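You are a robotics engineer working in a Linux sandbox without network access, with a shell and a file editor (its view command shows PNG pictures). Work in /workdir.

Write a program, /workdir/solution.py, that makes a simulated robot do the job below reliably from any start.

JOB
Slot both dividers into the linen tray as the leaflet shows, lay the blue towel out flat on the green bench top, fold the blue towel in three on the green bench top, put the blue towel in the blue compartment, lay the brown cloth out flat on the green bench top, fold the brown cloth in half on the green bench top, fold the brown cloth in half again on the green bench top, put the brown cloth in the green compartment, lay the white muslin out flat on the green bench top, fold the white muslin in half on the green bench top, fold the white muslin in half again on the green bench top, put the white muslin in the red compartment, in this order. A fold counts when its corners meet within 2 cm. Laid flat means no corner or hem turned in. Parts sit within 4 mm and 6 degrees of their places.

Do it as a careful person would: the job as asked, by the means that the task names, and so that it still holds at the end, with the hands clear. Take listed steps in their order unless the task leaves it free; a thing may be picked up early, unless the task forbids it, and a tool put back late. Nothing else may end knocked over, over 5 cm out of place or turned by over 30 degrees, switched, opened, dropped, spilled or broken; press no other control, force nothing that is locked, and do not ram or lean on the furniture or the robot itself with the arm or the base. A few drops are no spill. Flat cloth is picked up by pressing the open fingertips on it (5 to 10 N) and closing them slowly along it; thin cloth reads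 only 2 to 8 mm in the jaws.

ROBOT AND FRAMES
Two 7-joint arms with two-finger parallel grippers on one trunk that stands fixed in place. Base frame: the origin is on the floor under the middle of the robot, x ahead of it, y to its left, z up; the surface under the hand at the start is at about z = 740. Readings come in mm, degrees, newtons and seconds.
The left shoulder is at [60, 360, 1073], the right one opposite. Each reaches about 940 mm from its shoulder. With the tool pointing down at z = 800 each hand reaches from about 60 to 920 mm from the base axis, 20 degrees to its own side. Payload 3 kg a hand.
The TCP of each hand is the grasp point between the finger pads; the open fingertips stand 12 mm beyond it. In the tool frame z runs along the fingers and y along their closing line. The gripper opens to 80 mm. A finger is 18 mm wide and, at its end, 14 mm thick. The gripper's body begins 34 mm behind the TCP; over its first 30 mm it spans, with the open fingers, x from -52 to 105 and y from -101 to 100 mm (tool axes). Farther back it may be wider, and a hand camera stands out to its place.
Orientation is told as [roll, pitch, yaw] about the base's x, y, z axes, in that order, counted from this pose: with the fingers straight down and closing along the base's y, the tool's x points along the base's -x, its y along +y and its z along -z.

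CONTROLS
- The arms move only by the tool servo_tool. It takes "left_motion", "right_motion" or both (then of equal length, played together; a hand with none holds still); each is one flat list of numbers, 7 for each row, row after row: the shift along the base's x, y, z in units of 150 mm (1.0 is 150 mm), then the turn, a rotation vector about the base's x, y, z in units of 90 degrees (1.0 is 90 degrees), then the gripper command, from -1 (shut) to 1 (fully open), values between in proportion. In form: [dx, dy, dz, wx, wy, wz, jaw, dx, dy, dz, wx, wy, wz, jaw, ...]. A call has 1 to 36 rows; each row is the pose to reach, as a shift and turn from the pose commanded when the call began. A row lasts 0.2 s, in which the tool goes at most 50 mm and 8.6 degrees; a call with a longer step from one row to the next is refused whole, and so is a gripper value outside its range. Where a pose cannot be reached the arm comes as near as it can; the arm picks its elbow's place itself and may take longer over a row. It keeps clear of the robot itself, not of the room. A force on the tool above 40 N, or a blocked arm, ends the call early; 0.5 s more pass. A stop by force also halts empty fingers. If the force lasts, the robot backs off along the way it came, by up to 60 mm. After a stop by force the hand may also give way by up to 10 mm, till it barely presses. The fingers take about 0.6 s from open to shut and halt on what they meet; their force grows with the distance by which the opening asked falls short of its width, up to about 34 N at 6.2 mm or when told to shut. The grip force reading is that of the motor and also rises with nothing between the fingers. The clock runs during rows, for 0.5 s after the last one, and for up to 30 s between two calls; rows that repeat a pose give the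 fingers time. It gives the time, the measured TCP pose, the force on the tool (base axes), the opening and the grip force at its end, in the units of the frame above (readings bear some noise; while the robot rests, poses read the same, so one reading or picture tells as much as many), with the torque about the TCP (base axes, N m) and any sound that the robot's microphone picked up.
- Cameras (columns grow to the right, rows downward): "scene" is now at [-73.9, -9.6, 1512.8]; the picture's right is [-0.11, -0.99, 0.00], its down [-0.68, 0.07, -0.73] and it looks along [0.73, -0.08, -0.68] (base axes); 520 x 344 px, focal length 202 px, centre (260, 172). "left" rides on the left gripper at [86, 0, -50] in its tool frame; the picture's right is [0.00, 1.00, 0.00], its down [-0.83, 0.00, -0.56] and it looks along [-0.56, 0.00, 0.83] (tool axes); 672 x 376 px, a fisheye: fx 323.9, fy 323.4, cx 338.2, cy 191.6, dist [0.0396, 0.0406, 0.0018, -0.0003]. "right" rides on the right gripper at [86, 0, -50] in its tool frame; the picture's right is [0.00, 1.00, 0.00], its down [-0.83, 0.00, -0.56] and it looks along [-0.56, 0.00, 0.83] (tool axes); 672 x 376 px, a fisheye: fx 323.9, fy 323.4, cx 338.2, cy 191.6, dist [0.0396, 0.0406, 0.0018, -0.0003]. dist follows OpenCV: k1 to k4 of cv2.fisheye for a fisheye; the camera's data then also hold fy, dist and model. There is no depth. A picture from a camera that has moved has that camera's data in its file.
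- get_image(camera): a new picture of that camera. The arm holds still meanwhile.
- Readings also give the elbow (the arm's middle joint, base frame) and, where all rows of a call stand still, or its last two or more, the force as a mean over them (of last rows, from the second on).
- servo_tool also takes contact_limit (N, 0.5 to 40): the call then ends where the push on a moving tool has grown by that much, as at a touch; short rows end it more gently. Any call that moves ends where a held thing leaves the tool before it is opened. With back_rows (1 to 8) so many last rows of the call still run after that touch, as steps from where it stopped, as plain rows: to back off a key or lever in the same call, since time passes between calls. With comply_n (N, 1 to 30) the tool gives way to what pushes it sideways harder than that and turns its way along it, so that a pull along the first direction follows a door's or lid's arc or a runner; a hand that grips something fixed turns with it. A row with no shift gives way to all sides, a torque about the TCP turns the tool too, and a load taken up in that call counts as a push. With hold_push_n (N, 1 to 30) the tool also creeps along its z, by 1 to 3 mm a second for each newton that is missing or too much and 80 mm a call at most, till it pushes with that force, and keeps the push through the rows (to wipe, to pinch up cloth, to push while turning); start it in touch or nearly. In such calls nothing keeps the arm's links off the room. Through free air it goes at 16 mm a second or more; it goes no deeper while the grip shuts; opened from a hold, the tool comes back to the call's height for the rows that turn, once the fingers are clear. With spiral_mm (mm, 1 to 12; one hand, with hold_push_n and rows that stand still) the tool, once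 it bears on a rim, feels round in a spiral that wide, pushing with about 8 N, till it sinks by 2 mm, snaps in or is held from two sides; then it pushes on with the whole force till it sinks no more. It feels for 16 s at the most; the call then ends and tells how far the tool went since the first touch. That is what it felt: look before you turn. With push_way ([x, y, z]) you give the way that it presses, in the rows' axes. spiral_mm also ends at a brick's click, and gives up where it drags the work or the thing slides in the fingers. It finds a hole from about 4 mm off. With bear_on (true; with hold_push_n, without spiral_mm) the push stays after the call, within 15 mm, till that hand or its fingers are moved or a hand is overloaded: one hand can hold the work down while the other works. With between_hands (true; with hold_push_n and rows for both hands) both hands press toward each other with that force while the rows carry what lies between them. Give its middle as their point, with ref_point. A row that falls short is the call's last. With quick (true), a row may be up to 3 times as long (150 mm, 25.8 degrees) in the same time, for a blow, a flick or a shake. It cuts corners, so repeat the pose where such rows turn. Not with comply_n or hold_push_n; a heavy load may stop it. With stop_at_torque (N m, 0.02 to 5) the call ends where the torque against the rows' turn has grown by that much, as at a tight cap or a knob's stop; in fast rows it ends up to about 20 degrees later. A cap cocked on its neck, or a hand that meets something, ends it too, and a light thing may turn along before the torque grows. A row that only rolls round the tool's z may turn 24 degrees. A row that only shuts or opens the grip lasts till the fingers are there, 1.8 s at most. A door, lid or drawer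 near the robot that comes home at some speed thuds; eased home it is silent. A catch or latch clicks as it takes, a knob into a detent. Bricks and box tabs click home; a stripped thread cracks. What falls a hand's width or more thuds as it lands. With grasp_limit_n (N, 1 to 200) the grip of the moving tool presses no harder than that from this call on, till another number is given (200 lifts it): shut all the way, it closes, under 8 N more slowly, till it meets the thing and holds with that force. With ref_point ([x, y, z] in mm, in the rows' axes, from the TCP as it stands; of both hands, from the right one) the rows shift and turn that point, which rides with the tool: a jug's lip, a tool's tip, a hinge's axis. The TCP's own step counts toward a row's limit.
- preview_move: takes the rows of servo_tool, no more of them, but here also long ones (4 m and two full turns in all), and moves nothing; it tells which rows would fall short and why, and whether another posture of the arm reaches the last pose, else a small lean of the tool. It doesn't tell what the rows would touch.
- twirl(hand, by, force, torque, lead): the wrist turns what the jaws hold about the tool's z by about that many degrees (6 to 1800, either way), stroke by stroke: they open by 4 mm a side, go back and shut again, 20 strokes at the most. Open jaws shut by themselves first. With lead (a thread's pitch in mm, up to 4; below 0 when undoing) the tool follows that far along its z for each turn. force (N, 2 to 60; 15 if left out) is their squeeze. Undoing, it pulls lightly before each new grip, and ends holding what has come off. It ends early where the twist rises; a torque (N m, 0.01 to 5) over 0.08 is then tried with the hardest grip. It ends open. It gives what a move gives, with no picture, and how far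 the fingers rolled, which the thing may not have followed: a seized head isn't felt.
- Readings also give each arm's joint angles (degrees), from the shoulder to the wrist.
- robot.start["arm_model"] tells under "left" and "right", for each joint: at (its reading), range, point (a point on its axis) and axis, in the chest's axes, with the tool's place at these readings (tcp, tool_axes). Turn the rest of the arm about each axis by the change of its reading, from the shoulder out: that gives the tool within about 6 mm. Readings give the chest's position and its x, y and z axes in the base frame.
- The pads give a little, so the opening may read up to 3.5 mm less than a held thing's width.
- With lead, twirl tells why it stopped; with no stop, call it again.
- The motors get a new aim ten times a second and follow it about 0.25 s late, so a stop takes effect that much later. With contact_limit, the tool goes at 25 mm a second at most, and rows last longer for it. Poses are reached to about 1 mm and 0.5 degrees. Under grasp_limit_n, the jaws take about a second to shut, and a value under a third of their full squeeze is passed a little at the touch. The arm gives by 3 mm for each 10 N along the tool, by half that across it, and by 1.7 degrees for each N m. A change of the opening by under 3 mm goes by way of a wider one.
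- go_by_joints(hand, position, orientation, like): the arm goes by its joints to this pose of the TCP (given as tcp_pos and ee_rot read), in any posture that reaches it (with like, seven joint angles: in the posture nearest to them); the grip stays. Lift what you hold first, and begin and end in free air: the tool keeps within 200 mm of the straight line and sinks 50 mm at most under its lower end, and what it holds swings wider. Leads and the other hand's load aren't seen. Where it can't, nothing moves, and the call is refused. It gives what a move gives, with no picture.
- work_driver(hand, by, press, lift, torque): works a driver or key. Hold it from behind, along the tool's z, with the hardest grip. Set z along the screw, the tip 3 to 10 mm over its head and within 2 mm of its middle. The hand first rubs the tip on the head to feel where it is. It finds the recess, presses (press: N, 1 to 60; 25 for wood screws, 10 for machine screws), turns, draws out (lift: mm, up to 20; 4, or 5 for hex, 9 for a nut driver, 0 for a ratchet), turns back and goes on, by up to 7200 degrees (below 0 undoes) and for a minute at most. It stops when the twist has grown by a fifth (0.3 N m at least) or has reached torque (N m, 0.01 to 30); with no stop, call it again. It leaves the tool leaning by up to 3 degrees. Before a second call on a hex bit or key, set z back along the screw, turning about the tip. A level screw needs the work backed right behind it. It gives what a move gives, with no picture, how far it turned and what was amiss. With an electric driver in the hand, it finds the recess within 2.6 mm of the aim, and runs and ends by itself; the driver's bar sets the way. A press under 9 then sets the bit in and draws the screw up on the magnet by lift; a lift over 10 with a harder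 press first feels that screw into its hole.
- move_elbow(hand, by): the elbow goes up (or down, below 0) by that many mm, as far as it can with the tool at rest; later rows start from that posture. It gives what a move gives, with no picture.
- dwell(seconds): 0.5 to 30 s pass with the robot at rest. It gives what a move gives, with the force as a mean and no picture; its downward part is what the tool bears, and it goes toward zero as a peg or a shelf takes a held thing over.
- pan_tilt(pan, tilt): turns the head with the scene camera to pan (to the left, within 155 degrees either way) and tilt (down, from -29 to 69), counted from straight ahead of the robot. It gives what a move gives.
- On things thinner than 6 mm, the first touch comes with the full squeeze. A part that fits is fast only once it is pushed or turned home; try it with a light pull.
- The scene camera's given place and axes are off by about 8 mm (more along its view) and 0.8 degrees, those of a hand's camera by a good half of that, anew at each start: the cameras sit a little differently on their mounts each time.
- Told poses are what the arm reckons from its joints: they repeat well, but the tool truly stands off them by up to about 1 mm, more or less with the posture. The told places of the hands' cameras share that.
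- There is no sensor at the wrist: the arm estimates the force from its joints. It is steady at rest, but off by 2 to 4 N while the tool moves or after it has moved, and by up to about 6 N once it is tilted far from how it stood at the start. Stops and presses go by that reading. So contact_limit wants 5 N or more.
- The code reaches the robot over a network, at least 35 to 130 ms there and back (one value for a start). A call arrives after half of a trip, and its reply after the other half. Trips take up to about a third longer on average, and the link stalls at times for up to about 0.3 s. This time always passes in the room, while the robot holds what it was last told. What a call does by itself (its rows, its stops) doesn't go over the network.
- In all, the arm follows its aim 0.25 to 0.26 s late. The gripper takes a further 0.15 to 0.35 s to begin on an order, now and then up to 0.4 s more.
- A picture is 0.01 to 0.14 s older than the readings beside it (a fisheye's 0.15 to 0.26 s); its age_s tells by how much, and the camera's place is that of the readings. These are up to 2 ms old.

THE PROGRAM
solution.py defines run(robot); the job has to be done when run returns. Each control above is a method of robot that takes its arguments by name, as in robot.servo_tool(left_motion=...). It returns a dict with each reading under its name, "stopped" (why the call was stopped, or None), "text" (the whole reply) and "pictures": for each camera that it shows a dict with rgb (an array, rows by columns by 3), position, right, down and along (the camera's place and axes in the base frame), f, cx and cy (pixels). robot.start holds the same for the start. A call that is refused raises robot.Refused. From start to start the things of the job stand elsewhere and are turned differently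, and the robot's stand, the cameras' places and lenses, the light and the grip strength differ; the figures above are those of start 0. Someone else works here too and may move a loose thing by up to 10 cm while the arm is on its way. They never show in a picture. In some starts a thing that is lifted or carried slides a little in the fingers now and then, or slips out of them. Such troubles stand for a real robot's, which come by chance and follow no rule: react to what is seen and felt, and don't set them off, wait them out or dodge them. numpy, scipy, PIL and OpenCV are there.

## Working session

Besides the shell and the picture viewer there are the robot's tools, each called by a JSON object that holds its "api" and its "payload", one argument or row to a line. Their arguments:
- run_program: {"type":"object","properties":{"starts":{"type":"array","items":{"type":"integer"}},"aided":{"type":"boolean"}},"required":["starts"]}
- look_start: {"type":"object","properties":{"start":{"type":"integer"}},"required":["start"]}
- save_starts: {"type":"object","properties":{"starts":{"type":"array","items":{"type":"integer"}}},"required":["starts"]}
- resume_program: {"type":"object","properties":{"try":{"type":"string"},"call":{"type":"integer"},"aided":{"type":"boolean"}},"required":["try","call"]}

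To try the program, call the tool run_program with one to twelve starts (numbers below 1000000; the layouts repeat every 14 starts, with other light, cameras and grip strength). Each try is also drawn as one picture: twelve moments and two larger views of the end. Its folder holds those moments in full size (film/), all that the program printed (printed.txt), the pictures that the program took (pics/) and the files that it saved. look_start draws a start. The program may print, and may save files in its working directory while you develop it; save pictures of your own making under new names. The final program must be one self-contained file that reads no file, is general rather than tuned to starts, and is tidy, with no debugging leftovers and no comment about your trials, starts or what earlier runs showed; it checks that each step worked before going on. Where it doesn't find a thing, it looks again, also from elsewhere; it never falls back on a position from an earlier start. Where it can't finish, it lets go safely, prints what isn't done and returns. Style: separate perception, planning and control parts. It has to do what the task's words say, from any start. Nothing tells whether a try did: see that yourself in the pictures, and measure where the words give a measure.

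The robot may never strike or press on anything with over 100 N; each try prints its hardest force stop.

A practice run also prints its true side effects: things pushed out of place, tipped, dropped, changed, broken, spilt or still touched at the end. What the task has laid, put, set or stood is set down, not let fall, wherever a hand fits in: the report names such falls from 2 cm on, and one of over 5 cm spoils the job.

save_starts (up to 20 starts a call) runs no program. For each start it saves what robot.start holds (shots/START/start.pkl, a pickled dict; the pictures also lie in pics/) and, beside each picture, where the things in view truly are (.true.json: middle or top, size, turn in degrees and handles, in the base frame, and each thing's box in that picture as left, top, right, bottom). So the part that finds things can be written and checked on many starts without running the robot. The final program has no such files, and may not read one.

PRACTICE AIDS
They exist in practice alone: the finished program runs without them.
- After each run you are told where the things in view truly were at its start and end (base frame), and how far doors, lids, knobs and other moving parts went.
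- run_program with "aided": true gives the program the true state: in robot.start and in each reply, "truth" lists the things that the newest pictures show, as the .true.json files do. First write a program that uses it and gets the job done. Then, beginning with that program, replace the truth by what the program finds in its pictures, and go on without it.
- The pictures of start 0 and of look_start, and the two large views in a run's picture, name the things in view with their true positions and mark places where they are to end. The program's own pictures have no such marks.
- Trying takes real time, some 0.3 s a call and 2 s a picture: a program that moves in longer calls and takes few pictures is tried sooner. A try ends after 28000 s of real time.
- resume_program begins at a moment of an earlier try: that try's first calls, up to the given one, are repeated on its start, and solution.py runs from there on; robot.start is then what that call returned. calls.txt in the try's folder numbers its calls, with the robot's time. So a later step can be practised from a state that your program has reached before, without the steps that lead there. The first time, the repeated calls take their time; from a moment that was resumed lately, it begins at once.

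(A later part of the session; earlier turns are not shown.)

```bash
cd /workdir; cat dev/p5b_cloth.py
```

```text
class ClothOnBench:
    """A cloth on the bench top: how it was last seen, and the ways to move it about as it lies."""

    def __init__(self, place, cloth):
        self.place, self.cloth = place, cloth
        self.arms, self.hands = place.arms, Handling(place.arms)
        self.middle_y = float(np.clip(place.tray.origin[1] + TRAY_HALF + 310, -70, 0))
        self.edge_x = edge_x(place.bench, self.middle_y)
        self.sight_x = self.edge_x + BENCH_RIM + sight_limit(cloth.colour) + 4
        self.outline, self.neighbours = None, {}

    @property
    def share(self):
        """How much of the cloth lies open."""
        return self.outline.area / np.prod(self.cloth.size)

    @property
    def at_edge(self):
        """Whether some of the cloth may hang over the bench's edge."""
        return np.sum(self.outline.rim[:, 0] < self.sight_x) > 20

    def is_free(self, xy):
        """Whether a pinch here would catch no other cloth."""
        return all(np.linalg.norm(other.rim - xy, axis=1).min() > 50 for other in self.neighbours.values())

    def lies_in_work_place(self, outline, margin=0.0):
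        return outline.rim[:, 1].min() < self.middle_y + 160 + margin

    @property
    def is_crowded(self):
        """Whether a cloth whose turn is yet to come lies in the work place."""
        return any(self.lies_in_work_place(outline) for cloth, outline in self.neighbours.items()
                   if cloth in cloths_after(self.cloth))

    def look(self):
        """Find the cloth's outline, from right above it if it lies off to one side."""
        place = self.place
        for aside in (0, 200, -150):
            y = self.middle_y + aside
            for _ in range(2):
                views = list(place.eyes.views_from(overview_poses(y)).values())
                found = {cloth: find_cloth(views, cloth.colour, place.tray, place.bench) for cloth in CLOTHS}
                self.outline = found.pop(self.cloth)
                self.neighbours = {cloth: outline for cloth, outline in found.items() if outline}
                if self.outline is None or abs(self.outline.middle[1] - y) < 200:
                    break
                y = float(np.clip(self.outline.middle[1], -200, 250))
            if self.outline:
                q = Panel.fit(self.outline); log("LOOK", self.cloth.colour, "area %.2f" % self.share, q.middle, "yaw %.1f" % q.yaw, q.sides, "gaps", q.gaps, "wavy %.0f" % q.waviness, truth(self.cloth.name))  # DEV
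                return self.outline
        self.outline = None
        raise Setback("it is not to be seen on the bench")

    def shove(self, pivot, shift, turn=0.0):
        """Slide the cloth and turn it about a point, and look at it again. Gives the turn made."""
        outline, shift, step = self.outline, np.array(shift), np.clip(turn, -95.0, 95.0)
        plans = [(paired_paths, shift, step)] if abs(turn) >= 20 and self.share > 0.55 else []
        plans += [(shove_paths, shift, 0.0)] if plans and np.linalg.norm(shift) > 40 else []
        plans += [(shove_paths, shift, turn * (1.04 if abs(turn) > 20 else 1.0)), (shove_paths, shift, 0.0),
                  (shove_paths, np.array([-50.0, 0.0]), 0.0)]
        for plan, shift, turn in plans:
            paths = plan(outline, pivot, slide_frames(outline, pivot, shift, turn))
            if paths:
                log("shove", shift, round(turn), {h: p[0].xy for h, p in paths.items()})  # DEV
                self.hands.shove(paths, 6.0 if self.share > 0.8 else 11.0)
                self.look()
                return turn
        raise Setback("it lies out of reach")

    def set_aside(self):
        """If the cloth lies in the work place, take it to the bench's left end.

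        Drawn along by its leading part it stays fairly open. Failing that, it is carried.
        """
        margin, goal = 30.0, np.array([self.cloth.parking_x, self.place.bench.origin[1] - 80])
        for way, height in ((heading(80), 140.0), (np.zeros(2), 280.0), (heading(150), 280.0), (heading(80), 280.0)):
            if not self.lies_in_work_place(self.look(), margin):
                return
            spots = [self.outline.foothold(w) for w in (way, np.zeros(2), heading(135), heading(180), heading(45))]
            pinches = (best_pinch(pinch_options("left", xy, 0.0, 60.0, play=90), 0.0)
                       for xy in sorted(spots, key=lambda xy: not self.is_free(xy)))
            pinch, margin = next(filter(None, pinches), None), 0.0
            log("aside", goal, pinch and pinch.vector)  # DEV
            if pinch is None:
                self.shove(self.outline.middle, np.array([700.0, self.middle_y + 40]) - self.outline.middle)
                continue
            self.hands.pinch({"left": pinch}, self.outline.middle, 14.0)
            self.arms.go({"left": parking_path(self.arms.pose["left"], goal, height)}, STEADY)
            self.hands.release(["left"], 60.0)
        if self.lies_in_work_place(self.look()):
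            raise Setback(f"the {self.cloth.name} still lies in the work place")

    def drag(self, move):
        self.hands.pinch({move.hand: move.pinch}, self.outline.middle)
        self.draw_out(move.hand, np.array([0.0, SIDE[move.hand]]), np.hypot(*self.cloth.size) - 55)

    def draw_out(self, hand, way, drop):
        """Hang up what one hand has pinched, and draw it out across the work place."""
        arms, end = self.arms, np.array([700.0, self.middle_y - 20]) + way * (drop / 2 - 10)
        yaw = jaw_yaw(hand, end, 0.0, arms.pose[hand].yaw)
        lay = together(laying_path({hand: Pose(at_height(end, BENCH_Z + 30), yaw, opening=0.0)}, way, drop, -10.0))
        raised = reaching(hand, arms.pose[hand].but(lean=(0.0, 0.0)).at_z(BENCH_Z + 0.7 * drop))
        arms.go({hand: [arms.pose[hand].shifted(up=45), raised, lay[hand][0]]}, settle=2)
        arms.go({hand: lay[hand][1:]}, STEADY)
        self.hands.release([hand], 40.0, 15 * way)

    def is_clear_of_tray(self):
        try:
            return np.abs(self.place.tray.local(self.look().rim)).max(axis=1).min() > TRAY_HALF + 12
        except Setback:
            return False

    def fetch(self):
        """If the cloth has ended up in or on the tray, bring it back to the work place."""
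        place = self.place
        if self.is_clear_of_tray():
            return
        spots = heap_spots(place.look_into_tray((-20.0, 40.0)), self.cloth, place.tray, place.bench)
        log("fetch", spots, truth(self.cloth.name))  # DEV
        for spot in spots[:5]:
            pinch = tray_pinch(spot, place.tray)
            if pinch and self.hands.try_pinch("right", pinch, 45.0):
                self.draw_out("right", np.array([0.0, 1.0]), self.cloth.size[1])
                break
        self.look()


class Spreading:
    """Lays a cloth out flat.

    The hands take the two tips that are most likely the ends of a hem, hang the cloth up by them
    and lay it down again. A hem that is still turned in is then ironed over the bench's edge.
    That is repeated till the cloth's outline is the whole rectangle.
    """
    PATIENCE_S = 2400.0

    def __init__(self, item):
        self.item, self.cloth, self.arms, self.hands = item, item.cloth, item.arms, item.hands
        self.tried, self.shares, self.ironed = [], [], []
        self.shoves = self.draws = self.lays = 0
        self.is_smoothed = False

    @property
    def ease(self):
        """The mm by which the tests are eased as creases add up."""
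        return min(self.lays, 8) / 2

    def run(self):
        """Gives the flat cloth's panel."""
        while self.arms.clock < self.PATIENCE_S:
            if self.item.is_crowded:
                raise Setback("another cloth lies in the work place")
            panel = Panel.fit(self.item.outline)
            if self.is_smoothed and self.is_whole(panel) and panel.gaps.max() < 12 + self.ease:
                log("FLAT", self.lays, truth(self.cloth.name))  # DEV
                self.item.place.report(f"The {self.cloth.name} lies flat.")
                return panel
            try:
                self.improve(panel)
            except Setback as setback:
                log("SETBACK", setback)  # DEV
                self.arms.let_go()
                self.item.look()
        raise GiveUp("it does not come flat")

    def is_whole(self, panel):
        return (self.item.share > 0.945 - self.ease / 250 and panel.lacks(self.cloth.size).max() < 14 + self.ease
                and panel.waviness < 14 + self.ease)

    def improve(self, panel):
        item, doubtful = self.item, self.doubtful_hem(panel)
        if item.at_edge and self.draws < 2:
            return self.draw_in(panel)
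        if self.is_whole(panel) and not self.is_smoothed:
            log("ACT stroke", truth(self.cloth.name))  # DEV
            self.is_smoothed = True
            for pair in ([0, 1], [3, 2]):
                self.hands.smooth(panel.corners[pair], panel.middle, 5.0)
            return item.look()
        self.is_smoothed = False
        if doubtful:
            return self.iron(doubtful)
        move = self.choose_move()
        if isinstance(move, Shove):
            return self.offer(move)
        taken = [move.tip] if isinstance(move, Drag) else move.tips.values()
        self.tried.append([tip.xy for tip in taken])
        self.shares = [] if isinstance(move, Drag) else self.shares + [item.share]
        self.ironed, self.shoves, self.draws = [], 0, 0
        if isinstance(move, Drag):
            item.drag(move)
            self.tried = []
        else:
            self.spread(move)
        return item.look()

    def is_ironed(self, panel):
        """Whether the panel's front hem has been over the bench's edge since the last pinch."""
        return any(abs(wrap(panel.yaw - yaw)) < 45 for yaw in self.ironed)

    def doubtful_hem(self, panel):
        """For a nearly open cloth, the panel whose front is the next hem to iron; else None."""
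        if panel.waviness > np.interp(self.item.share, (0.7, 0.76, 0.84, 0.92), (0, 24, 24, 56)):
            return None
        hems = [hem for hem in map(panel.rolled, range(4))
                if hem.front_doubt(self.cloth.size) > 14 + self.ease and not self.is_ironed(hem)]
        return max(hems, key=lambda hem: hem.front_doubt(self.cloth.size) - abs(hem.yaw) / 12, default=None)

    def shove(self, shift, turn):
        """Shove the cloth, and carry along what is known of its tips and hems. Gives the turn made."""
        item, before = self.item, self.item.outline.middle
        turn = item.shove(before, shift, turn)
        self.tried = [Frame(item.outline.middle, turn).world(np.array(places) - before) for places in self.tried]
        self.ironed = [yaw + turn for yaw in self.ironed]
        return turn

    def offer(self, move):
        """Make the shove that brings a pair of tips before the hands."""
        nearest = self.item.outline.rim[:, 0].min() + move.shift[0]
        self.shoves += 1
        self.draws = 2 if self.shove(move.shift, move.turn) == 0 and nearest < self.item.sight_x else 1

    def inward_shift(self):
        """The shift after which the whole cloth, opened to its depth, would lie on the bench."""
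        item = self.item
        near, far = item.outline.rim[:, 0].min(), item.outline.rim[:, 0].max()
        depth = min(side for side in self.cloth.size if side > min(far - near - 12, self.cloth.size[0] - 1))
        return np.array([min(item.edge_x + 45 + depth, BACK_LIMIT) - far, 0.0])

    def draw_in(self, panel):
        """Bring the cloth's front back from the bench's edge; an open cloth is ironed on the way."""
        self.draws += 1
        if self.item.share > 0.7 and abs(panel.yaw) < 20 and not self.is_ironed(panel):
            return self.iron(panel)
        room = BACK_LIMIT - self.item.outline.rim[:, 0].max()
        if room > 8:
            self.shove(np.array([min(max(self.inward_shift()[0], 40.0), room), 0.0]), 0.0)

    def iron(self, hem):
        """Turn the cloth till this panel's front faces the robot, and slide that over the bench's edge."""
        item, doubt, yaw = self.item, hem.front_doubt(self.cloth.size), hem.yaw
        log("ACT iron", round(yaw), "doubt", round(doubt))  # DEV
        self.ironed.append(yaw)
        for _ in range(4):
            if abs(yaw) > 20:
                turn = self.shove(np.array([705.0, item.middle_y]) - item.outline.middle, -yaw)
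                yaw = Panel.fit(item.outline).facing(yaw + turn).yaw
        outline = item.outline
        near, depth = outline.rim[:, 0].min(), np.ptp(outline.rim[:, 0])
        overhang = min(max(doubt + 55, 80.0), 0.42 * depth) if not item.at_edge else 65.0
        aside = np.array([0.0, item.middle_y - outline.middle[1]])
        paths = ironing_paths(outline, aside + [item.edge_x - overhang - near, 0.0], aside + self.inward_shift(), -yaw)
        if paths:
            self.hands.shove(paths, 6.0)
            self.tried = [np.array(places) + aside + self.inward_shift() for places in self.tried]
            item.look()
        else: log("no ironing path")  # DEV

    def choose_move(self):
        """The best move that the arms can make; a drag fetches a far cloth and loosens a stuck one."""
        item, outline = self.item, self.item.outline
        tips = [tip for tip in outline.tips()
                if tip.angle < 145 and tip.xy[0] > item.sight_x + 1 and item.is_free(tip.xy)]
        moves = spreading_moves(outline, tips, self.cloth, self.tried, item.middle_y)
        stuck = len(self.shares) >= 3 and max(self.shares[-2:]) < 0.6
        if item.share < 0.6 and (stuck or dist(outline.middle, (700, item.middle_y)) > 230):
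            moves.sort(key=lambda move: not isinstance(move[1], Drag))
        log("tips", [(t.xy.astype(int).tolist(), round(t.angle), round(100 * t.chance), label(self.cloth, t)) for t in tips])  # DEV
        for worth, move in moves:
            if isinstance(move, HemGrip):
                over = {hand: pose.shifted(up=120) for hand, pose in move.pinches.items()}
                steps, _ = levelling_path(move.pinches, item.middle_y)
                if not self.arms.can_follow(together([over, move.pinches] + steps[1::2])):
                    continue
            if self.shoves < 2 or not isinstance(move, Shove):
                log("ACT", round(worth, 2), ("turn", round(move.turn), move.shift) if isinstance(move, Shove) else ("drag", label(self.cloth, move.tip)) if isinstance(move, Drag) else ("pair", [label(self.cloth, t) for t in move.tips.values()], move.side))  # DEV
                return move
        return Shove(np.array([715.0, item.middle_y]) - outline.middle, 60.0)

    def spread(self, grip):
        """Pinch two tips and pull them taut; if that may be a hem, hang the cloth up by it."""
        arms, item, length = self.arms, self.item, self.cloth.size[0]
        self.hands.pinch(grip.pinches, item.outline.middle)
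        steps, span = levelling_path(dict(arms.pose), item.middle_y)
        arms.go(together(steps), settle=1)
        diagonal = np.hypot(*self.cloth.size)
        span = span.but(gap=self.hands.stretch(span, diagonal - 40))
        log("taut", round(span.gap), [arms.width(h) for h in HANDS], truth(self.cloth.name))  # DEV
        if span.gap > (length + diagonal) / 2 - 55:
            arms.go(together([span.at(*span.middle[:2], 24).poses()]), GENTLE)
        else:
            self.hang_and_lay(span, grip.side)
        self.tried = [[arms.pose[hand].xy + [0.0, 15 * SIDE[hand]] for hand in HANDS]]
        self.hands.release(HANDS, 40.0)

    def hang_and_lay(self, span, side):
        """Lay the cloth with the same face up: drawn away over the bench's edge, or toward the robot.

        The less of it was open, the farther from the edge the hands let go of it.
        """
        arms, item, (length, width) = self.arms, self.item, self.cloth.size
        hem = min((length, width), key=lambda side: abs(span.gap + 42 - side))
        by_hem = abs(span.gap + 42 - hem) < 24
        drop = (length + width - hem if by_hem else width) - 45
        if side > 0:
            end = min(item.edge_x + drop + (70 if by_hem else 100), 885.0)
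            run_up, self.ironed = end - drop - (item.edge_x - 25), [0.0]
        else:
            end = max(min(item.edge_x + 30 + min(300 * (1 - item.share), 100), 900 - drop), item.edge_x + 7)
            run_up = np.clip(910 - end - drop, 20.0, 60.0)
        log("lay", by_hem, side, round(end))  # DEV
        ends = level_span((end, item.middle_y), 30, span.gap).upright()
        start, *lay = laying_path(ends, np.array([side, 0.0]), drop, run_up, 25.0)
        high = span.at(680, item.middle_y, max(drop + 65, length - 30))
        arms.go(together([span.toward(high, 0.5).poses(), high.poses(), start]), settle=3)
        arms.go(together(lay), STEADY)
        self.lays += 1


class Folding:
    """Folds a flat cloth and puts it in its compartment.

    A pinch would crease it. So its front is brought to the bench's edge and taken there.
    `panel` is the cloth with the hem that is to be taken next as its front, and `ease` the mm
    by which the test of a fold is eased.
    """
    PULL = 60.0

    def __init__(self, item, panel, ease):
        self.item, self.cloth, self.arms, self.hands = item, item.cloth, item.arms, item.hands
        self.ease = ease
        self.place, self.layers, self.thickness = item.place, 1, 0.0
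        self.panel = panel.lengthwise(0.0) if np.ptp(self.cloth.size) > 0 else panel
        self.size = np.array(self.cloth.size)

    def run(self):
        for share, allowance in self.cloth.folds:
            self.place.persist(partial(self.lay_over, share, allowance), 3, self.recover)
            self.check_fold(share)
            self.place.report(f"The {self.cloth.name} is folded to {self.layers} layers.")
        self.place.persist(self.stow, 3, self.recover)
        self.place.report(f"The {self.cloth.name} lies in its compartment.")

    def recover(self):
        """After a setback, a step can be tried again if the cloth still lies as it did."""
        self.item.look()
        self.see_panel()
        if np.abs(self.panel.size - self.size).max() > 20 or self.panel.gaps[2:].max() > 20:
            raise Setback("it has come out of shape")

    def see_panel(self, turned=0.0):
        """Take the panel from the newest outline. A hidden front is where the depth puts it."""
        seen = Panel.fit(self.item.outline).facing(self.panel.yaw + turned)
        hidden = seen.corners[:, 0].min() < self.item.sight_x and seen.size[0] > self.size[0] - 70
        self.panel = seen.completed(self.size[0] - 3) if hidden else seen

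    def bring_to_edge(self, bite):
        """Slide and turn the cloth till its front lies along the bench's edge."""
        item = self.item
        for _ in range(7):
            panel = self.panel
            turn, off = wrap(self.place.bench.yaw - panel.yaw), panel.corners[:2, 0] - item.edge_x
            shift = np.array([item.edge_x + 24 - bite + panel.size[0] / 2, max(item.middle_y, -35.0)]) - panel.middle
            log("edge", off, "turn %.1f" % turn, shift)  # DEV
            if off.min() > -12 and off.max() < 39 - bite and abs(turn) < 4 and -45 < shift[1] < 22:
                return
            if abs(turn) > 20 and item.share > 0.55:
                shift[0] = max(shift[0], 690 - panel.middle[0])
            elif abs(turn) > 20:
                shift[0] += 0.5 * (np.linalg.norm(panel.size) - panel.size[0])
            self.see_panel(item.shove(panel.middle, shift, turn))
        raise Setback("its hem does not come to the bench's edge")

    def clamp(self, hands, inset, bite, toe=0.0, thinnest=0.6):
        """Take the front between the fingers, `inset` from its ends."""
        self.bring_to_edge(bite)
        left, right = self.panel.corners[:2]
        along = inset * unit(right - left)
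        spots = {"left": left + along, "right": right - along}
        if not self.hands.clamp({hand: clamp_path(hand, self.place.bench, spots[hand], self.layers, bite, toe)
                                 for hand in hands}, thinnest):
            raise Setback("the fingers missed its hem")
        scene(self.place, self.cloth.name, "clamped")  # DEV

    def lay_over(self, share, allowance):
        """Carry the front over that share of the cloth's depth.

        On the way the hands' cameras find the cloth's far edge. A curled corner ends short of it.
        """
        arms, (depth, width) = self.arms, self.size
        inset, toe = (17.0, 0.0) if width > 200 else (14.0, 14.0)
        self.clamp(HANDS, inset, FOLD_BITE, toe)
        self.thickness = min(2.2, *map(arms.width, HANDS))
        hem = {hand: arms.pose[hand].xy - [self.PULL, 0.0] for hand in HANDS}
        arms.go({hand: [hem_pose(hand, at_height(xy, BENCH_Z + 8), CLAMP_PITCH + 10, toe)]
                 for hand, xy in hem.items()}, SLOW)
        arms.go({hand: raising_path(hand, xy, share, depth, toe) for hand, xy in hem.items()}, GENTLE, 2)
        front = (hem["left"] + hem["right"]) / 2 + [FINGERTIP - FOLD_BITE, 0.0]
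        back = Frame(front, self.panel.yaw / 2).world([[depth, width / 2], [depth, -width / 2]])
        seen = find_back_corners([self.place.eyes.view(hand) for hand in HANDS], self.cloth.colour, back)
        log("back", back.mean(axis=0), None if seen is None else seen.round(1).tolist(), truth(self.cloth.name), self.panel.yaw)  # DEV
        back = back - [5.0, 0.0] if seen is None else seen
        back[:, 0] -= np.clip(0.7 * (self.panel.gaps[[3, 2]] - 6), 0.0, 7.0)
        goal = front + share * (back.mean(axis=0) - front) + [allowance, 0.0]
        half = dist(hem["left"], hem["right"]) / 2 * unit(back[0] - back[1])
        arms.go({hand: lowering_path(hand, goal + SIDE[hand] * half, toe) for hand in HANDS}, (20.0, 8.0))
        peek(arms, HANDS, "over"); scene(self.place, self.cloth.name, "overT")  # DEV
        self.hands.release(HANDS, 44.0)
        scene(self.place, self.cloth.name, "released")  # DEV
        across = unit(half)
        self.hands.smooth([goal + side * width / 2 * across for side in (1, -1)],
                          goal + width / 2 * left_of(across), 7.0 + self.layers)

    def check_fold(self, share):
        """See that the fold is neat. After a fold in half, the right side becomes the front."""
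        panel = Panel.fit(self.item.look()).facing(self.panel.yaw)
        flaw = fold_flaw(self.item.outline, panel, self.size * [1 - share / 2, 1])
        log("FOLDED", share, "flaw %.1f" % flaw, self.size, panel.sides, panel.gaps, foldgap(self.cloth))  # DEV
        if flaw > self.ease + (3.0 if self.layers > 1 else 0.0):
            self.shake_out(panel.corners[0])
            raise Setback("the fold is not neat")
        self.panel = panel.rolled(-1) if share == 1 else panel
        self.size = self.size[::-1] * [1, 0.5] if share == 1 else self.size * [1 - share / 2, 1]
        self.layers = self.layers + 1 if self.cloth.folds is IN_THREE else 2 * self.layers

    def shake_out(self, corner):
        """Hang the cloth up by the end of its crease, so that it falls open."""
        move = Drag.plan(min(self.item.outline.tips(), key=lambda tip: dist(tip.xy, corner)))
        if move:
            self.item.drag(move)

    def stow(self):
        """Hang the folded cloth up by its open side, and lay it in its compartment.

        A single layer at the bottom would be dragged under, so such a cloth is turned over.
        """
        place, arms, (length, width) = self.place, self.arms, self.size
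        turn_over = self.layers % 2 == 1
        inset, thinnest = (width / 2, 0.6) if turn_over else (55.0, self.thickness + 0.45)
        place.look_into_tray(self.cloth.place)
        self.clamp(["right"], inset, STOW_BITE, thinnest=thinnest)
        lift, carry, lay = stowing_paths(arms.pose["right"].xy, length, width / 2 - inset, place.tray, self.cloth, turn_over)
        arms.go({"right": lift}, GENTLE)
        arms.go({"right": carry}, STEADY, settle=3)
        scene(self.place, self.cloth.name, "hanging")  # DEV
        arms.go({"right": lay}, GENTLE)
        peek(arms, ["right"], "laid")  # DEV
        held = arms.width("right") > thinnest - 0.2
        self.hands.release(["right"], 60.0, (-3.0, 0.0))
        view = place.look_into_tray(self.cloth.place)
        log("STOWED", truth(self.cloth.name), place.tray.world(self.cloth.place), foldgap(self.cloth))  # DEV
        if not (held and lies_neatly(view, self.cloth, self.size, place.tray, place.bench)):
            raise Setback("it does not lie neatly in its compartment")


def put_away(place, cloth):
    """Lay one cloth out flat, fold it and put it in its compartment. After a setback it begins anew."""
    item = ClothOnBench(place, cloth)
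    eases = iter((0.0, 1.5, 3.0, 5.0, 8.0) + (12.0,) * 3)

    def attempt():
        item.fetch()
        for other in cloths_after(cloth):
            if other not in item.neighbours or item.lies_in_work_place(item.neighbours[other], 30.0):
                ClothOnBench(place, other).set_aside()
                item.look()
        Folding(item, Spreading(item).run(), next(eases)).run()

    place.persist(attempt, 8)


def run(robot):
    place = Workplace(robot)
    steps = [("find the tray and the bench", partial(place.persist, place.survey, 3))]
    steps += [(f"slot in the {divider.name}", DividerWork(place, divider).run) for divider in DIVIDERS]
    steps += [(f"lay out, fold and put away the {cloth.name}", partial(put_away, place, cloth)) for cloth in CLOTHS]
    for done, (name, step) in enumerate(steps):
        try:
            step()
        except (Setback, GiveUp) as trouble:
            print(f"Could not {name}: {trouble}.")
            print("Not done:", "; ".join(name for name, _ in steps[done:]))
            break
    else:
        print("The dividers are in their slots, and the three cloths lie folded in their compartments.")
    place.arms.withdraw()
```

```bash
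cd /workdir/dev; sed -n 135,176p p2c_cloth.py; cat p2d_panel.py | sed -n 1,138p; cat p3c_fold.py
```

```text
               & ((grid.xy[..., 0] < BACK_LIMIT + 10) | (on_bench[..., 1] > -300)))
    return Outline.find(views, colour, grid, allowed)


def cloth_by_floor(view, cloth, tray, bench):
    """A raster round the tray, and where the cloth's colour lies on each of the floors there."""
    grid = Grid.around(tray.origin, TRAY_HALF + 110, 2.0)
    coloured = opened(view.coloured(grid.points(TRAY_FLOOR_Z), cloth.colour, 0.13 if cloth.colour == "white" else 0.2), 3)
    floors = floor_in_sight(view, grid, tray)
    floors["bench"] &= on_green_top(bench, grid.xy) & (grid.xy[..., 0] < BACK_LIMIT)
    return grid, {name: floor & coloured for name, floor in floors.items()}


def lies_neatly(view, cloth, size, tray, bench):
    """Whether the cloth shows nowhere but in its compartment, and there as a rectangle of this size.

    The blue towel cannot be told from its own floor.
    """
    grid, parts = cloth_by_floor(view, cloth, tray, bench)
    inside = parts.pop(cloth.patch)
    if cloth.colour != "blue":
        parts.pop("blue patch")
    astray, share = (area * grid.step ** 2 / np.prod(size) for area in (sum(map(np.sum, parts.values())), inside.sum()))
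    log("astray", astray, {k: int(v.sum() * 4) for k, v in parts.items()}, share)  # DEV
    if share < 0.75 or (astray > 0.03 and (share < 0.88 or cloth.colour == "blue")):
        return False
    sides = np.array(cv2.minAreaRect(grid.xy[blobs(inside)[0]].astype(np.float32))[1])
    log("neat", sides, inside.sum() * grid.step ** 2 / np.prod(sides))  # DEV
    return cloth.colour == "blue" or inside.sum() * grid.step ** 2 > 0.83 * np.prod(sides)


def heap_spots(view, cloth, tray, bench):
    """Spots where a cloth that lies in or on the tray may be pinched, the most rumpled first."""
    grid, parts = cloth_by_floor(view, cloth, tray, bench)
    if cloth.colour != "blue":
        parts.pop("blue patch")
    depth = ndimage.distance_transform_edt(np.any(list(parts.values()), axis=0)) * grid.step
    shade = np.log(view.sample(grid.points(TRAY_FLOOR_Z))[0].sum(axis=-1) + 12)
    rumple = ndimage.gaussian_filter(ndimage.gaussian_gradient_magnitude(shade, 1.5) * (depth > 8), 5)
    merit = np.where(depth > 16, rumple * np.minimum(depth, 40), 0.0)
    peaks = (merit == ndimage.maximum_filter(merit, 21)) & (merit > 0)
    return grid.xy[peaks][np.argsort(-merit[peaks])]


def sturdy_line(points):
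    """A point and the direction of the line that most of the points keep to."""
    fitted = cv2.fitLine(points.astype(np.float32), cv2.DIST_L1, 0, 0.01, 0.001).ravel().astype(float)
    return fitted[2:], fitted[:2]


def crossing(first, second):
    """Where two lines meet, each given by a point and a direction."""
    (a, u), (b, v) = first, second
    return a + u * ((b - a) @ left_of(v)) / (u @ left_of(v))


@dataclass(frozen=True, eq=False)
class Panel:
    """The four-sided figure that a cloth's outline comes nearest to.

    The corners run anticlockwise from the front hem's left end. `gaps` tells how far the outline
    stays from each of them, `waviness` how far it strays from the sides between them.
    """
    corners: np.ndarray
    gaps: np.ndarray
    waviness: float

    @classmethod
    def fit(cls, outline):
        frame, size = outline.box()
        corners = frame.world(np.array([(-1, 1), (-1, -1), (1, -1), (1, 1)]) * size / 2)
        for _ in range(2):
            sides = list(zip(corners, np.roll(corners, -1, axis=0)))
            off = np.array([np.abs((outline.rim - a) @ left_of(unit(b - a))) for a, b in sides])
            lines, strays = [], []
            for k, (a, b) in enumerate(sides):
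                along = (outline.rim - a) @ unit(b - a)
                points = outline.rim[(off.argmin(axis=0) == k) & (along > 16) & (along < dist(a, b) - 16)]
                points = points if len(points) > 10 else np.array([a, b])
                line = sturdy_line(points)
                lines.append(line if abs(line[1] @ unit(b - a)) > 0.9 else (a, unit(b - a)))
                strays.append(np.abs((points - lines[-1][0]) @ left_of(lines[-1][1])).max())
            corners = np.array([crossing(lines[k - 1], lines[k]) for k in range(4)], float)
        gaps = np.linalg.norm(outline.rim - corners[:, None], axis=2).min(axis=1)
        return cls(corners, gaps, max(strays)).facing(0.0)

    @property
    def middle(self):
        return self.corners.mean(axis=0)

    @property
    def yaw(self):
        """The bearing from the front hem's middle to the back hem's."""
        return bearing(self.corners[2:].mean(axis=0) - self.corners[:2].mean(axis=0))

    @property
    def sides(self):
        return np.linalg.norm(np.roll(self.corners, -1, axis=0) - self.corners, axis=1)

    @property
    def size(self):
        """The depth from the front hem, and the width along it."""
        return np.array([self.sides[1::2].mean(), self.sides[::2].mean()])

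    @property
    def frame(self):
        return Frame(self.middle, self.yaw)

    def rolled(self, by):
        return replace(self, corners=np.roll(self.corners, by, axis=0), gaps=np.roll(self.gaps, by))

    def facing(self, yaw):
        """The same panel, with that hem as its front which brings its yaw nearest to this one."""
        return min(map(self.rolled, range(4)), key=lambda panel: abs(wrap(panel.yaw - yaw)))

    def lengthwise(self, yaw):
        """Like facing, but with a short hem as the front."""
        ends = [panel for panel in map(self.rolled, range(4)) if panel.size[0] >= panel.size[1]]
        return min(ends, key=lambda panel: abs(wrap(panel.yaw - yaw)))

    def lacks(self, size):
        """By how much each side falls short of a whole cloth's."""
        return np.tile(size if self.size[1] > self.size[0] else size[::-1], 2) - self.sides

    def front_doubt(self, size):
        """How many mm of the cloth may be turned in along the front hem."""
        hem = unit(self.corners[1] - self.corners[0])
        skew = min(abs(unit(back - front) @ hem) for front, back in zip(self.corners, self.corners[[3, 2]]))
        return max(self.lacks(size)[1::2].max() + 60 * skew, 1.2 * self.gaps[:2].max())

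    def completed(self, depth):
        """This panel, whose front is hidden, with its sides drawn out to that depth."""
        front = [back + depth * unit(front - back) for front, back in zip(self.corners, self.corners[[3, 2]])]
        return replace(self, corners=np.vstack([front, self.corners[2:]]))


def find_back_corner(view, colour, expected, side):
    """A point of a cloth's far edge and one of its side, near the left (1) or right (-1) far corner.

    They are seen while the cloth's front is held up. None if they are not near the expected corner.
    """
    grid = Grid(expected[0] - 70, expected[0] + 50, expected[1] - 100, expected[1] + 100, 1.5)
    share, shown, _ = colour_share(view, grid.points(BENCH_Z + 1), colour)
    parts = blobs(closed(opened((share > 0.45) & shown, 3), 11), 800)
    if not parts:
        return None
    ahead, outward = np.moveaxis((grid.xy - expected) * [1.0, side], -1, 0)
    ends, widths = np.where(parts[0], ahead, -99).max(axis=0), np.where(parts[0], outward, -199).max(axis=1)
    inset = np.percentile(widths, 80) - outward[0]
    columns = (inset > 22) & (inset < 78)
    end = np.median(ends[columns]) if columns.any() else 99.0
    rows = (ahead[:, 0] > end - 45) & (ahead[:, 0] < end - 12)
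    if abs(end) > 44 or abs(np.median(widths[rows])) > 45:
        return None
    return (expected + [end, side * outward[0, columns].mean()],
            expected + [ahead[rows, 0].mean(), side * np.median(widths[rows])])


def find_back_corners(views, colour, expected):
    """The left and the right end of a cloth's far edge, each from its own view; or None.

    A short edge, or one that seems far askew, is given the direction that was expected.
    """
    left, right = (find_back_corner(view, colour, corner, side) for view, corner, side in zip(views, expected, (1, -1)))
    if left is None or right is None:
        return None
    skew = wrap(bearing(left[0] - right[0]) - bearing(expected[0] - expected[1]))
    skew = np.clip(skew, -5.0, 5.0) if dist(*expected) > 200 else 0.0
    edge = (left[0] + right[0]) / 2, heading(bearing(expected[0] - expected[1]) + skew)
    corners = np.array([crossing(edge, (point, left_of(edge[1]))) for _, point in (left, right)])
    return corners if abs(dist(*corners) - dist(*expected)) < 30 else None


def fold_flaw(outline, panel, size):
    """By how many mm a folded cloth's outline is less neat than it may be; below 0 if it is neat.

    Layers that miss each other make it too large, askew, or notched along its sides.
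    """
    excess = (outline.box()[1] - np.sort(size)[::-1]).max()
    return max(excess - 9.7, np.ptp(panel.sides[1::2]) - 12.5, 2 * (panel.waviness - 0.03 * size[1]))


def parking_path(start, goal, height):
    """The left hand's way to take a pinched cloth to a goal, round whatever lies before that."""
    marks = ((start.xy + 0.3 * (goal - start.xy) * [1.0, 0.0], height), ((goal[0] - 15, start.xy[1] + 30), height),
             (goal - [10.0, 0.0], height), (goal + [0.0, 10.0], 52.0))
    return [start.shifted(up=60)] + [reaching("left", Pose(at_height(xy, BENCH_Z + up), opening=0.0)) for xy, up in marks]


def slide_frames(outline, pivot, shift, turn):
    """The frames that a cloth passes through as it slides and turns, clear of what stands behind it."""
    frames = []
    for share in np.linspace(0, 1, 7 if abs(turn) >= 20 else 2):
        frame = Frame(pivot + share * shift, share * turn)
        beyond = frame.world(outline.rim - pivot)[:, 0].max() - BACK_LIMIT
        frames.append(Frame(frame.origin - [max(beyond, 0.0) * (share > 0), 0.0], frame.yaw))
    return frames


def sliding_path(hand, spot, yaw, frames):
    """A hand's poses with its shut fingertips on a spot that rides with the frames; or None."""
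    poses = [Pose(at_height(frame.world(spot), BENCH_Z + FINGERTIP), yaw + frame.yaw, opening=6.0) for frame in frames]
    far = leant_to_reach(hand, max(poses, key=lambda pose: dist(pose.xy, SHOULDER[hand][:2])), most=17.5, margin=4.0)
    if far is None or min(pose.xy[0] for pose in poses) < 552:
        return None
    return [pose.but(lean=far.lean).at_z(BENCH_Z + fingertip_depth(far)) for pose in poses]


def paired_paths(outline, pivot, frames, ahead=0.0):
    """The poses in which two hands, far apart on an open cloth, take it through frames; or None."""
    options = itertools.product((150, 135, 120, 105, 92), (0, -20, 20, -40, -60), (0, -20, 20), (0, -15, 15))
    for radius, dx, dy, skew in sorted(options, key=lambda o: np.abs(o[1:]).sum() - o[0]):
        turn = 90.0 - frames[-1].yaw / 2 + skew
        spots = {hand: outline.middle + [ahead + dx, dy] + SIDE[hand] * radius * heading(turn) for hand in HANDS}
        if outline.grid.at(outline.depth, list(spots.values())).min() > 24:
            paths = {hand: sliding_path(hand, spot - pivot, turn - 90.0 - 90.0 * SIDE[hand], frames)
                     for hand, spot in spots.items()}
            if all(paths.values()):
                return paths
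    return None


def ironing_paths(outline, out, back, turn):
    """Two hands' poses for sliding a cloth by `out`, over the bench's edge, and then to `back`.

    What is turned in falls open there, and the edge smooths it as it comes back.
    """
    frames = [Frame(outline.middle, 0.0)] + [Frame(outline.middle + shift, turn) for shift in (out, back)]
    return paired_paths(outline, outline.middle, frames, np.ptp(outline.rim[:, 0]) / 8)


def smoothing_strokes(corners, middle):
    """Strokes of the shut fingers that press a left and a right corner down, by hand.

    Each is a start and an end. Where there is room, both hands stroke at once.
    """
    strokes = {}
    for hand, corner in zip(HANDS, corners):
        outward = unit(corner - middle)
        end = best_pinch(pinch_options(hand, corner - 14 * outward, bearing(outward), 0.0, play=90), -60.0 * SIDE[hand])
        if end:
            strokes[hand] = end.shifted(-min(dist(corner, middle) / 3, 60.0) * outward), end
    if len(strokes) == 2 and clearance({hand: start for hand, (start, _) in strokes.items()}) > 15:
        return [strokes]
    return [{hand: stroke} for hand, stroke in strokes.items()]


def shove_paths(outline, pivot, frames):
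    """The poses in which one hand's open fingertips take a cloth through frames; or None.

    To slide the cloth they bear near its leading edge, to turn it far they bear on its middle.
    """
    turn, ways = frames[-1].yaw, [heading(outline.box()[0].yaw + 90 * k) for k in range(4)]
    twisting, way = abs(turn) >= 20, max(ways, key=lambda way: way @ (frames[-1].origin - pivot))
    spot = outline.foothold(0 * way if twisting else way)
    for nearer in np.arange(0.0, 200.0, 20.0):
        if outline.grid.at(outline.depth, [spot - [nearer, 0.0]])[0] < 12:
            return None
        places = [frame.world(spot - [nearer, 0.0] - pivot) for frame in frames]
        options = []
        for hand, line in itertools.product(HANDS, (0.0, 90.0) if twisting else (0.0,)):
            far = max(places, key=lambda xy: dist(xy, SHOULDER[hand][:2]))
            low, high = yaw_range(hand, places[-1])
            for cost, pose in pinch_options(hand, far, bearing(way) + line, 76.0):
                if low < pose.yaw + turn < high and cost < (0.01 if twisting else 1.2):
                    cost += abs(pose.yaw + turn / 2 + 30 * SIDE[hand]) / 400 - SIDE[hand] * far[1] / 500
                    options.append((cost, {hand: [pose.shifted(xy - far).but(yaw=pose.yaw + frame.yaw)
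                                                  for xy, frame in zip(places, frames)]}))
        if options:
            return min(options, key=lambda option: option[0])[1]
    return None


# Taking a hem at the bench's edge: the hand's pitch, and how far the lower finger keeps from the edge
CLAMP_PITCH, EDGE_CLEARANCE = 55.0, 2.5
# How far in from the hem the upper fingertip bears, for folding and for carrying all layers
FOLD_BITE, STOW_BITE = 21.0, 28.0
CLAMP_SINK = 2.5


def hem_pose(hand, position, pitch, toe=0.0, opening=0.0):
    """A pose that points `pitch` ahead of straight down and closes in that same upright plane.

    The camera is on the outer side, and `toe` points the fingers toward the other hand.
    """
    sideways = Pose(np.zeros(3), -90.0 * SIDE[hand], (0.0, -SIDE[hand] * toe))
    return Pose.from_axes(position, rotation([0.0, -pitch, 0.0]) @ sideways.axes, sideways.yaw, opening)


def hem_pose_in_reach(hand, position, least_pitch, toe=0.0):
    poses = [hem_pose(hand, position, pitch, toe) for pitch in np.arange(least_pitch, 92, 2.0)]
    return next((pose for pose in poses if in_reach(hand, pose, 2.0)), poses[0])


def edge_x(bench, y):
    """Where the bench's near edge is."""
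    return bench.world([-BENCH_RIM, bench.local([bench.origin[0], y])[1]])[0]


def clamp_path(hand, bench, hem, layers, bite, toe):
    """The poses in which the fingers take a hem that lies at the bench's edge, without creasing it.

    The upper fingertip bears on the cloth and draws it over the edge, while the lower one rises
    before the edge. Gives the pose with the fingers just clear of the cloth, and the last one.
    """
    pitch = np.radians(CLAMP_PITCH)
    fingers, across = np.array([np.sin(pitch), 0, -np.cos(pitch)]), np.array([np.cos(pitch), 0, np.sin(pitch)])
    face, top = edge_x(bench, hem[1]) - EDGE_CLEARANCE, BENCH_Z + 0.8 * (1 + layers)

    def pose(x, z, slack):
        opening = (x - face) / across[0]
        position = np.array([x, hem[1], z]) - (FINGERTIP + 0.13 * toe) * fingers - opening / 2 * across
        return hem_pose(hand, position, CLAMP_PITCH, toe, min(opening + slack, FULLY_OPEN))

    return (pose(np.clip(hem[0] + bite, face + 6, face + 41), top - CLAMP_SINK, 5 + 2.5 * CLAMP_SINK),
            pose(face, top, 0.0).shifted((-0.5, 0.0), up=1.0))


def raising_path(hand, start, share, depth, toe):
    """The first half of the low arc on which a clamped hem is carried over that share of the depth.

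    It ends where the camera sees the cloth's far edge.
    """
    marks = ((0.03, 28, 58), (0.12, 52, 42), (0.28, 70, 18), (0.48, 76, -4) if share == 1 else (0.6, 78, 14))
    return [hem_pose_in_reach(hand, at_height(start + [done * share * depth, 0.0], BENCH_Z + up), pitch, toe)
            for done, up, pitch in marks]


def lowering_path(hand, goal, toe):
    """The second half: it ends where the hem, once let go, falls on `goal`."""
    marks = ((70, 66, -20), (42, 52, -28), (28, 40, -28))
    return [hem_pose_in_reach(hand, at_height(goal - [short, 0.0], BENCH_Z + up), pitch, toe)
            for short, up, pitch in marks]


def stowing_paths(start, length, aside, tray, cloth, turn_over):
    """The right hand's ways to hang a folded cloth up by its front, to carry it past its
    compartment, and to draw it in over the far wall, so that its layers trail evenly.

    The cloth's middle is `aside` to the left of the fingers.
    """
    def pose(xy, z, pitch, yaw):
        poses = (Pose(at_height(xy - [back, 0.0], z), yaw, (steeper, 0.0), 0.0)
                 for back in np.arange(0.0, 300.0, 5.0) for steeper in np.arange(pitch, 66.0, 2.5))
        return next(pose for pose in poses if in_reach("right", pose, 2.0))

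    yaw = -90.0 if turn_over else 90.0
    wall = tray.world((TRAY_INNER_HALF if cloth.place[0] >= 0 else -DIVIDER_THICKNESS / 2, cloth.place[1]))
    room, top = 2 * dist(wall, tray.world(cloth.place)), TRAY_FLOOR_Z + DIVIDER_HEIGHT
    hanging, end = top + length + 26, (room + length) / 2 - STOW_BITE - 13
    lift = [pose(start + [0.1 * length, 0], BENCH_Z + 0.5 * length, 45, 90.0),
            pose(start + [0.55 * length, 0], hanging, 5, 90.0)]
    marks = ((-12, hanging, 35), (-12, top + length - 32, 35), (0.24 * end, top + 0.72 * length - 22, 40),
             (0.53 * end, top + 0.36 * length - 10, 32), (0.81 * end, top + 6, 16), (end, top - 15, 5))
    lay = [pose(wall - short * heading(tray.yaw) - [0.0, aside * yaw / 90], z, pitch, yaw) for short, z, pitch in marks]
    return lift, [pose(np.array([680.0, lay[0].xy[1]]), hanging, 5, yaw), lay[0]], lay[1:]


def tray_pinch(spot, tray):
    """The right hand's pose for pinching near a spot in or by the tray, clear of its walls; or None."""
    local = tray.local(spot)
    if np.abs(local).max() > TRAY_HALF:
        axis = int(np.argmax(np.abs(local)))
        places = [(90.0 * axis, local * max((TRAY_HALF + 22) / abs(local[axis]), 1.0))]
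    else:
        places = [(turn, np.clip(local, np.add(box[::2], margins), np.subtract(box[1::2], margins)))
                  for box in PATCHES.values() for turn, margins in ((0.0, (14, 38)), (90.0, (38, 14)))]
    turn, local = min(places, key=lambda place: dist(place[1], local))
    options = pinch_options("right", tray.world(local), tray.yaw + turn, 44.0, floor=TRAY_FLOOR_Z)
    return best_pinch([(cost, pose) for cost, pose in options if cost < 0.25], 90.0)
```

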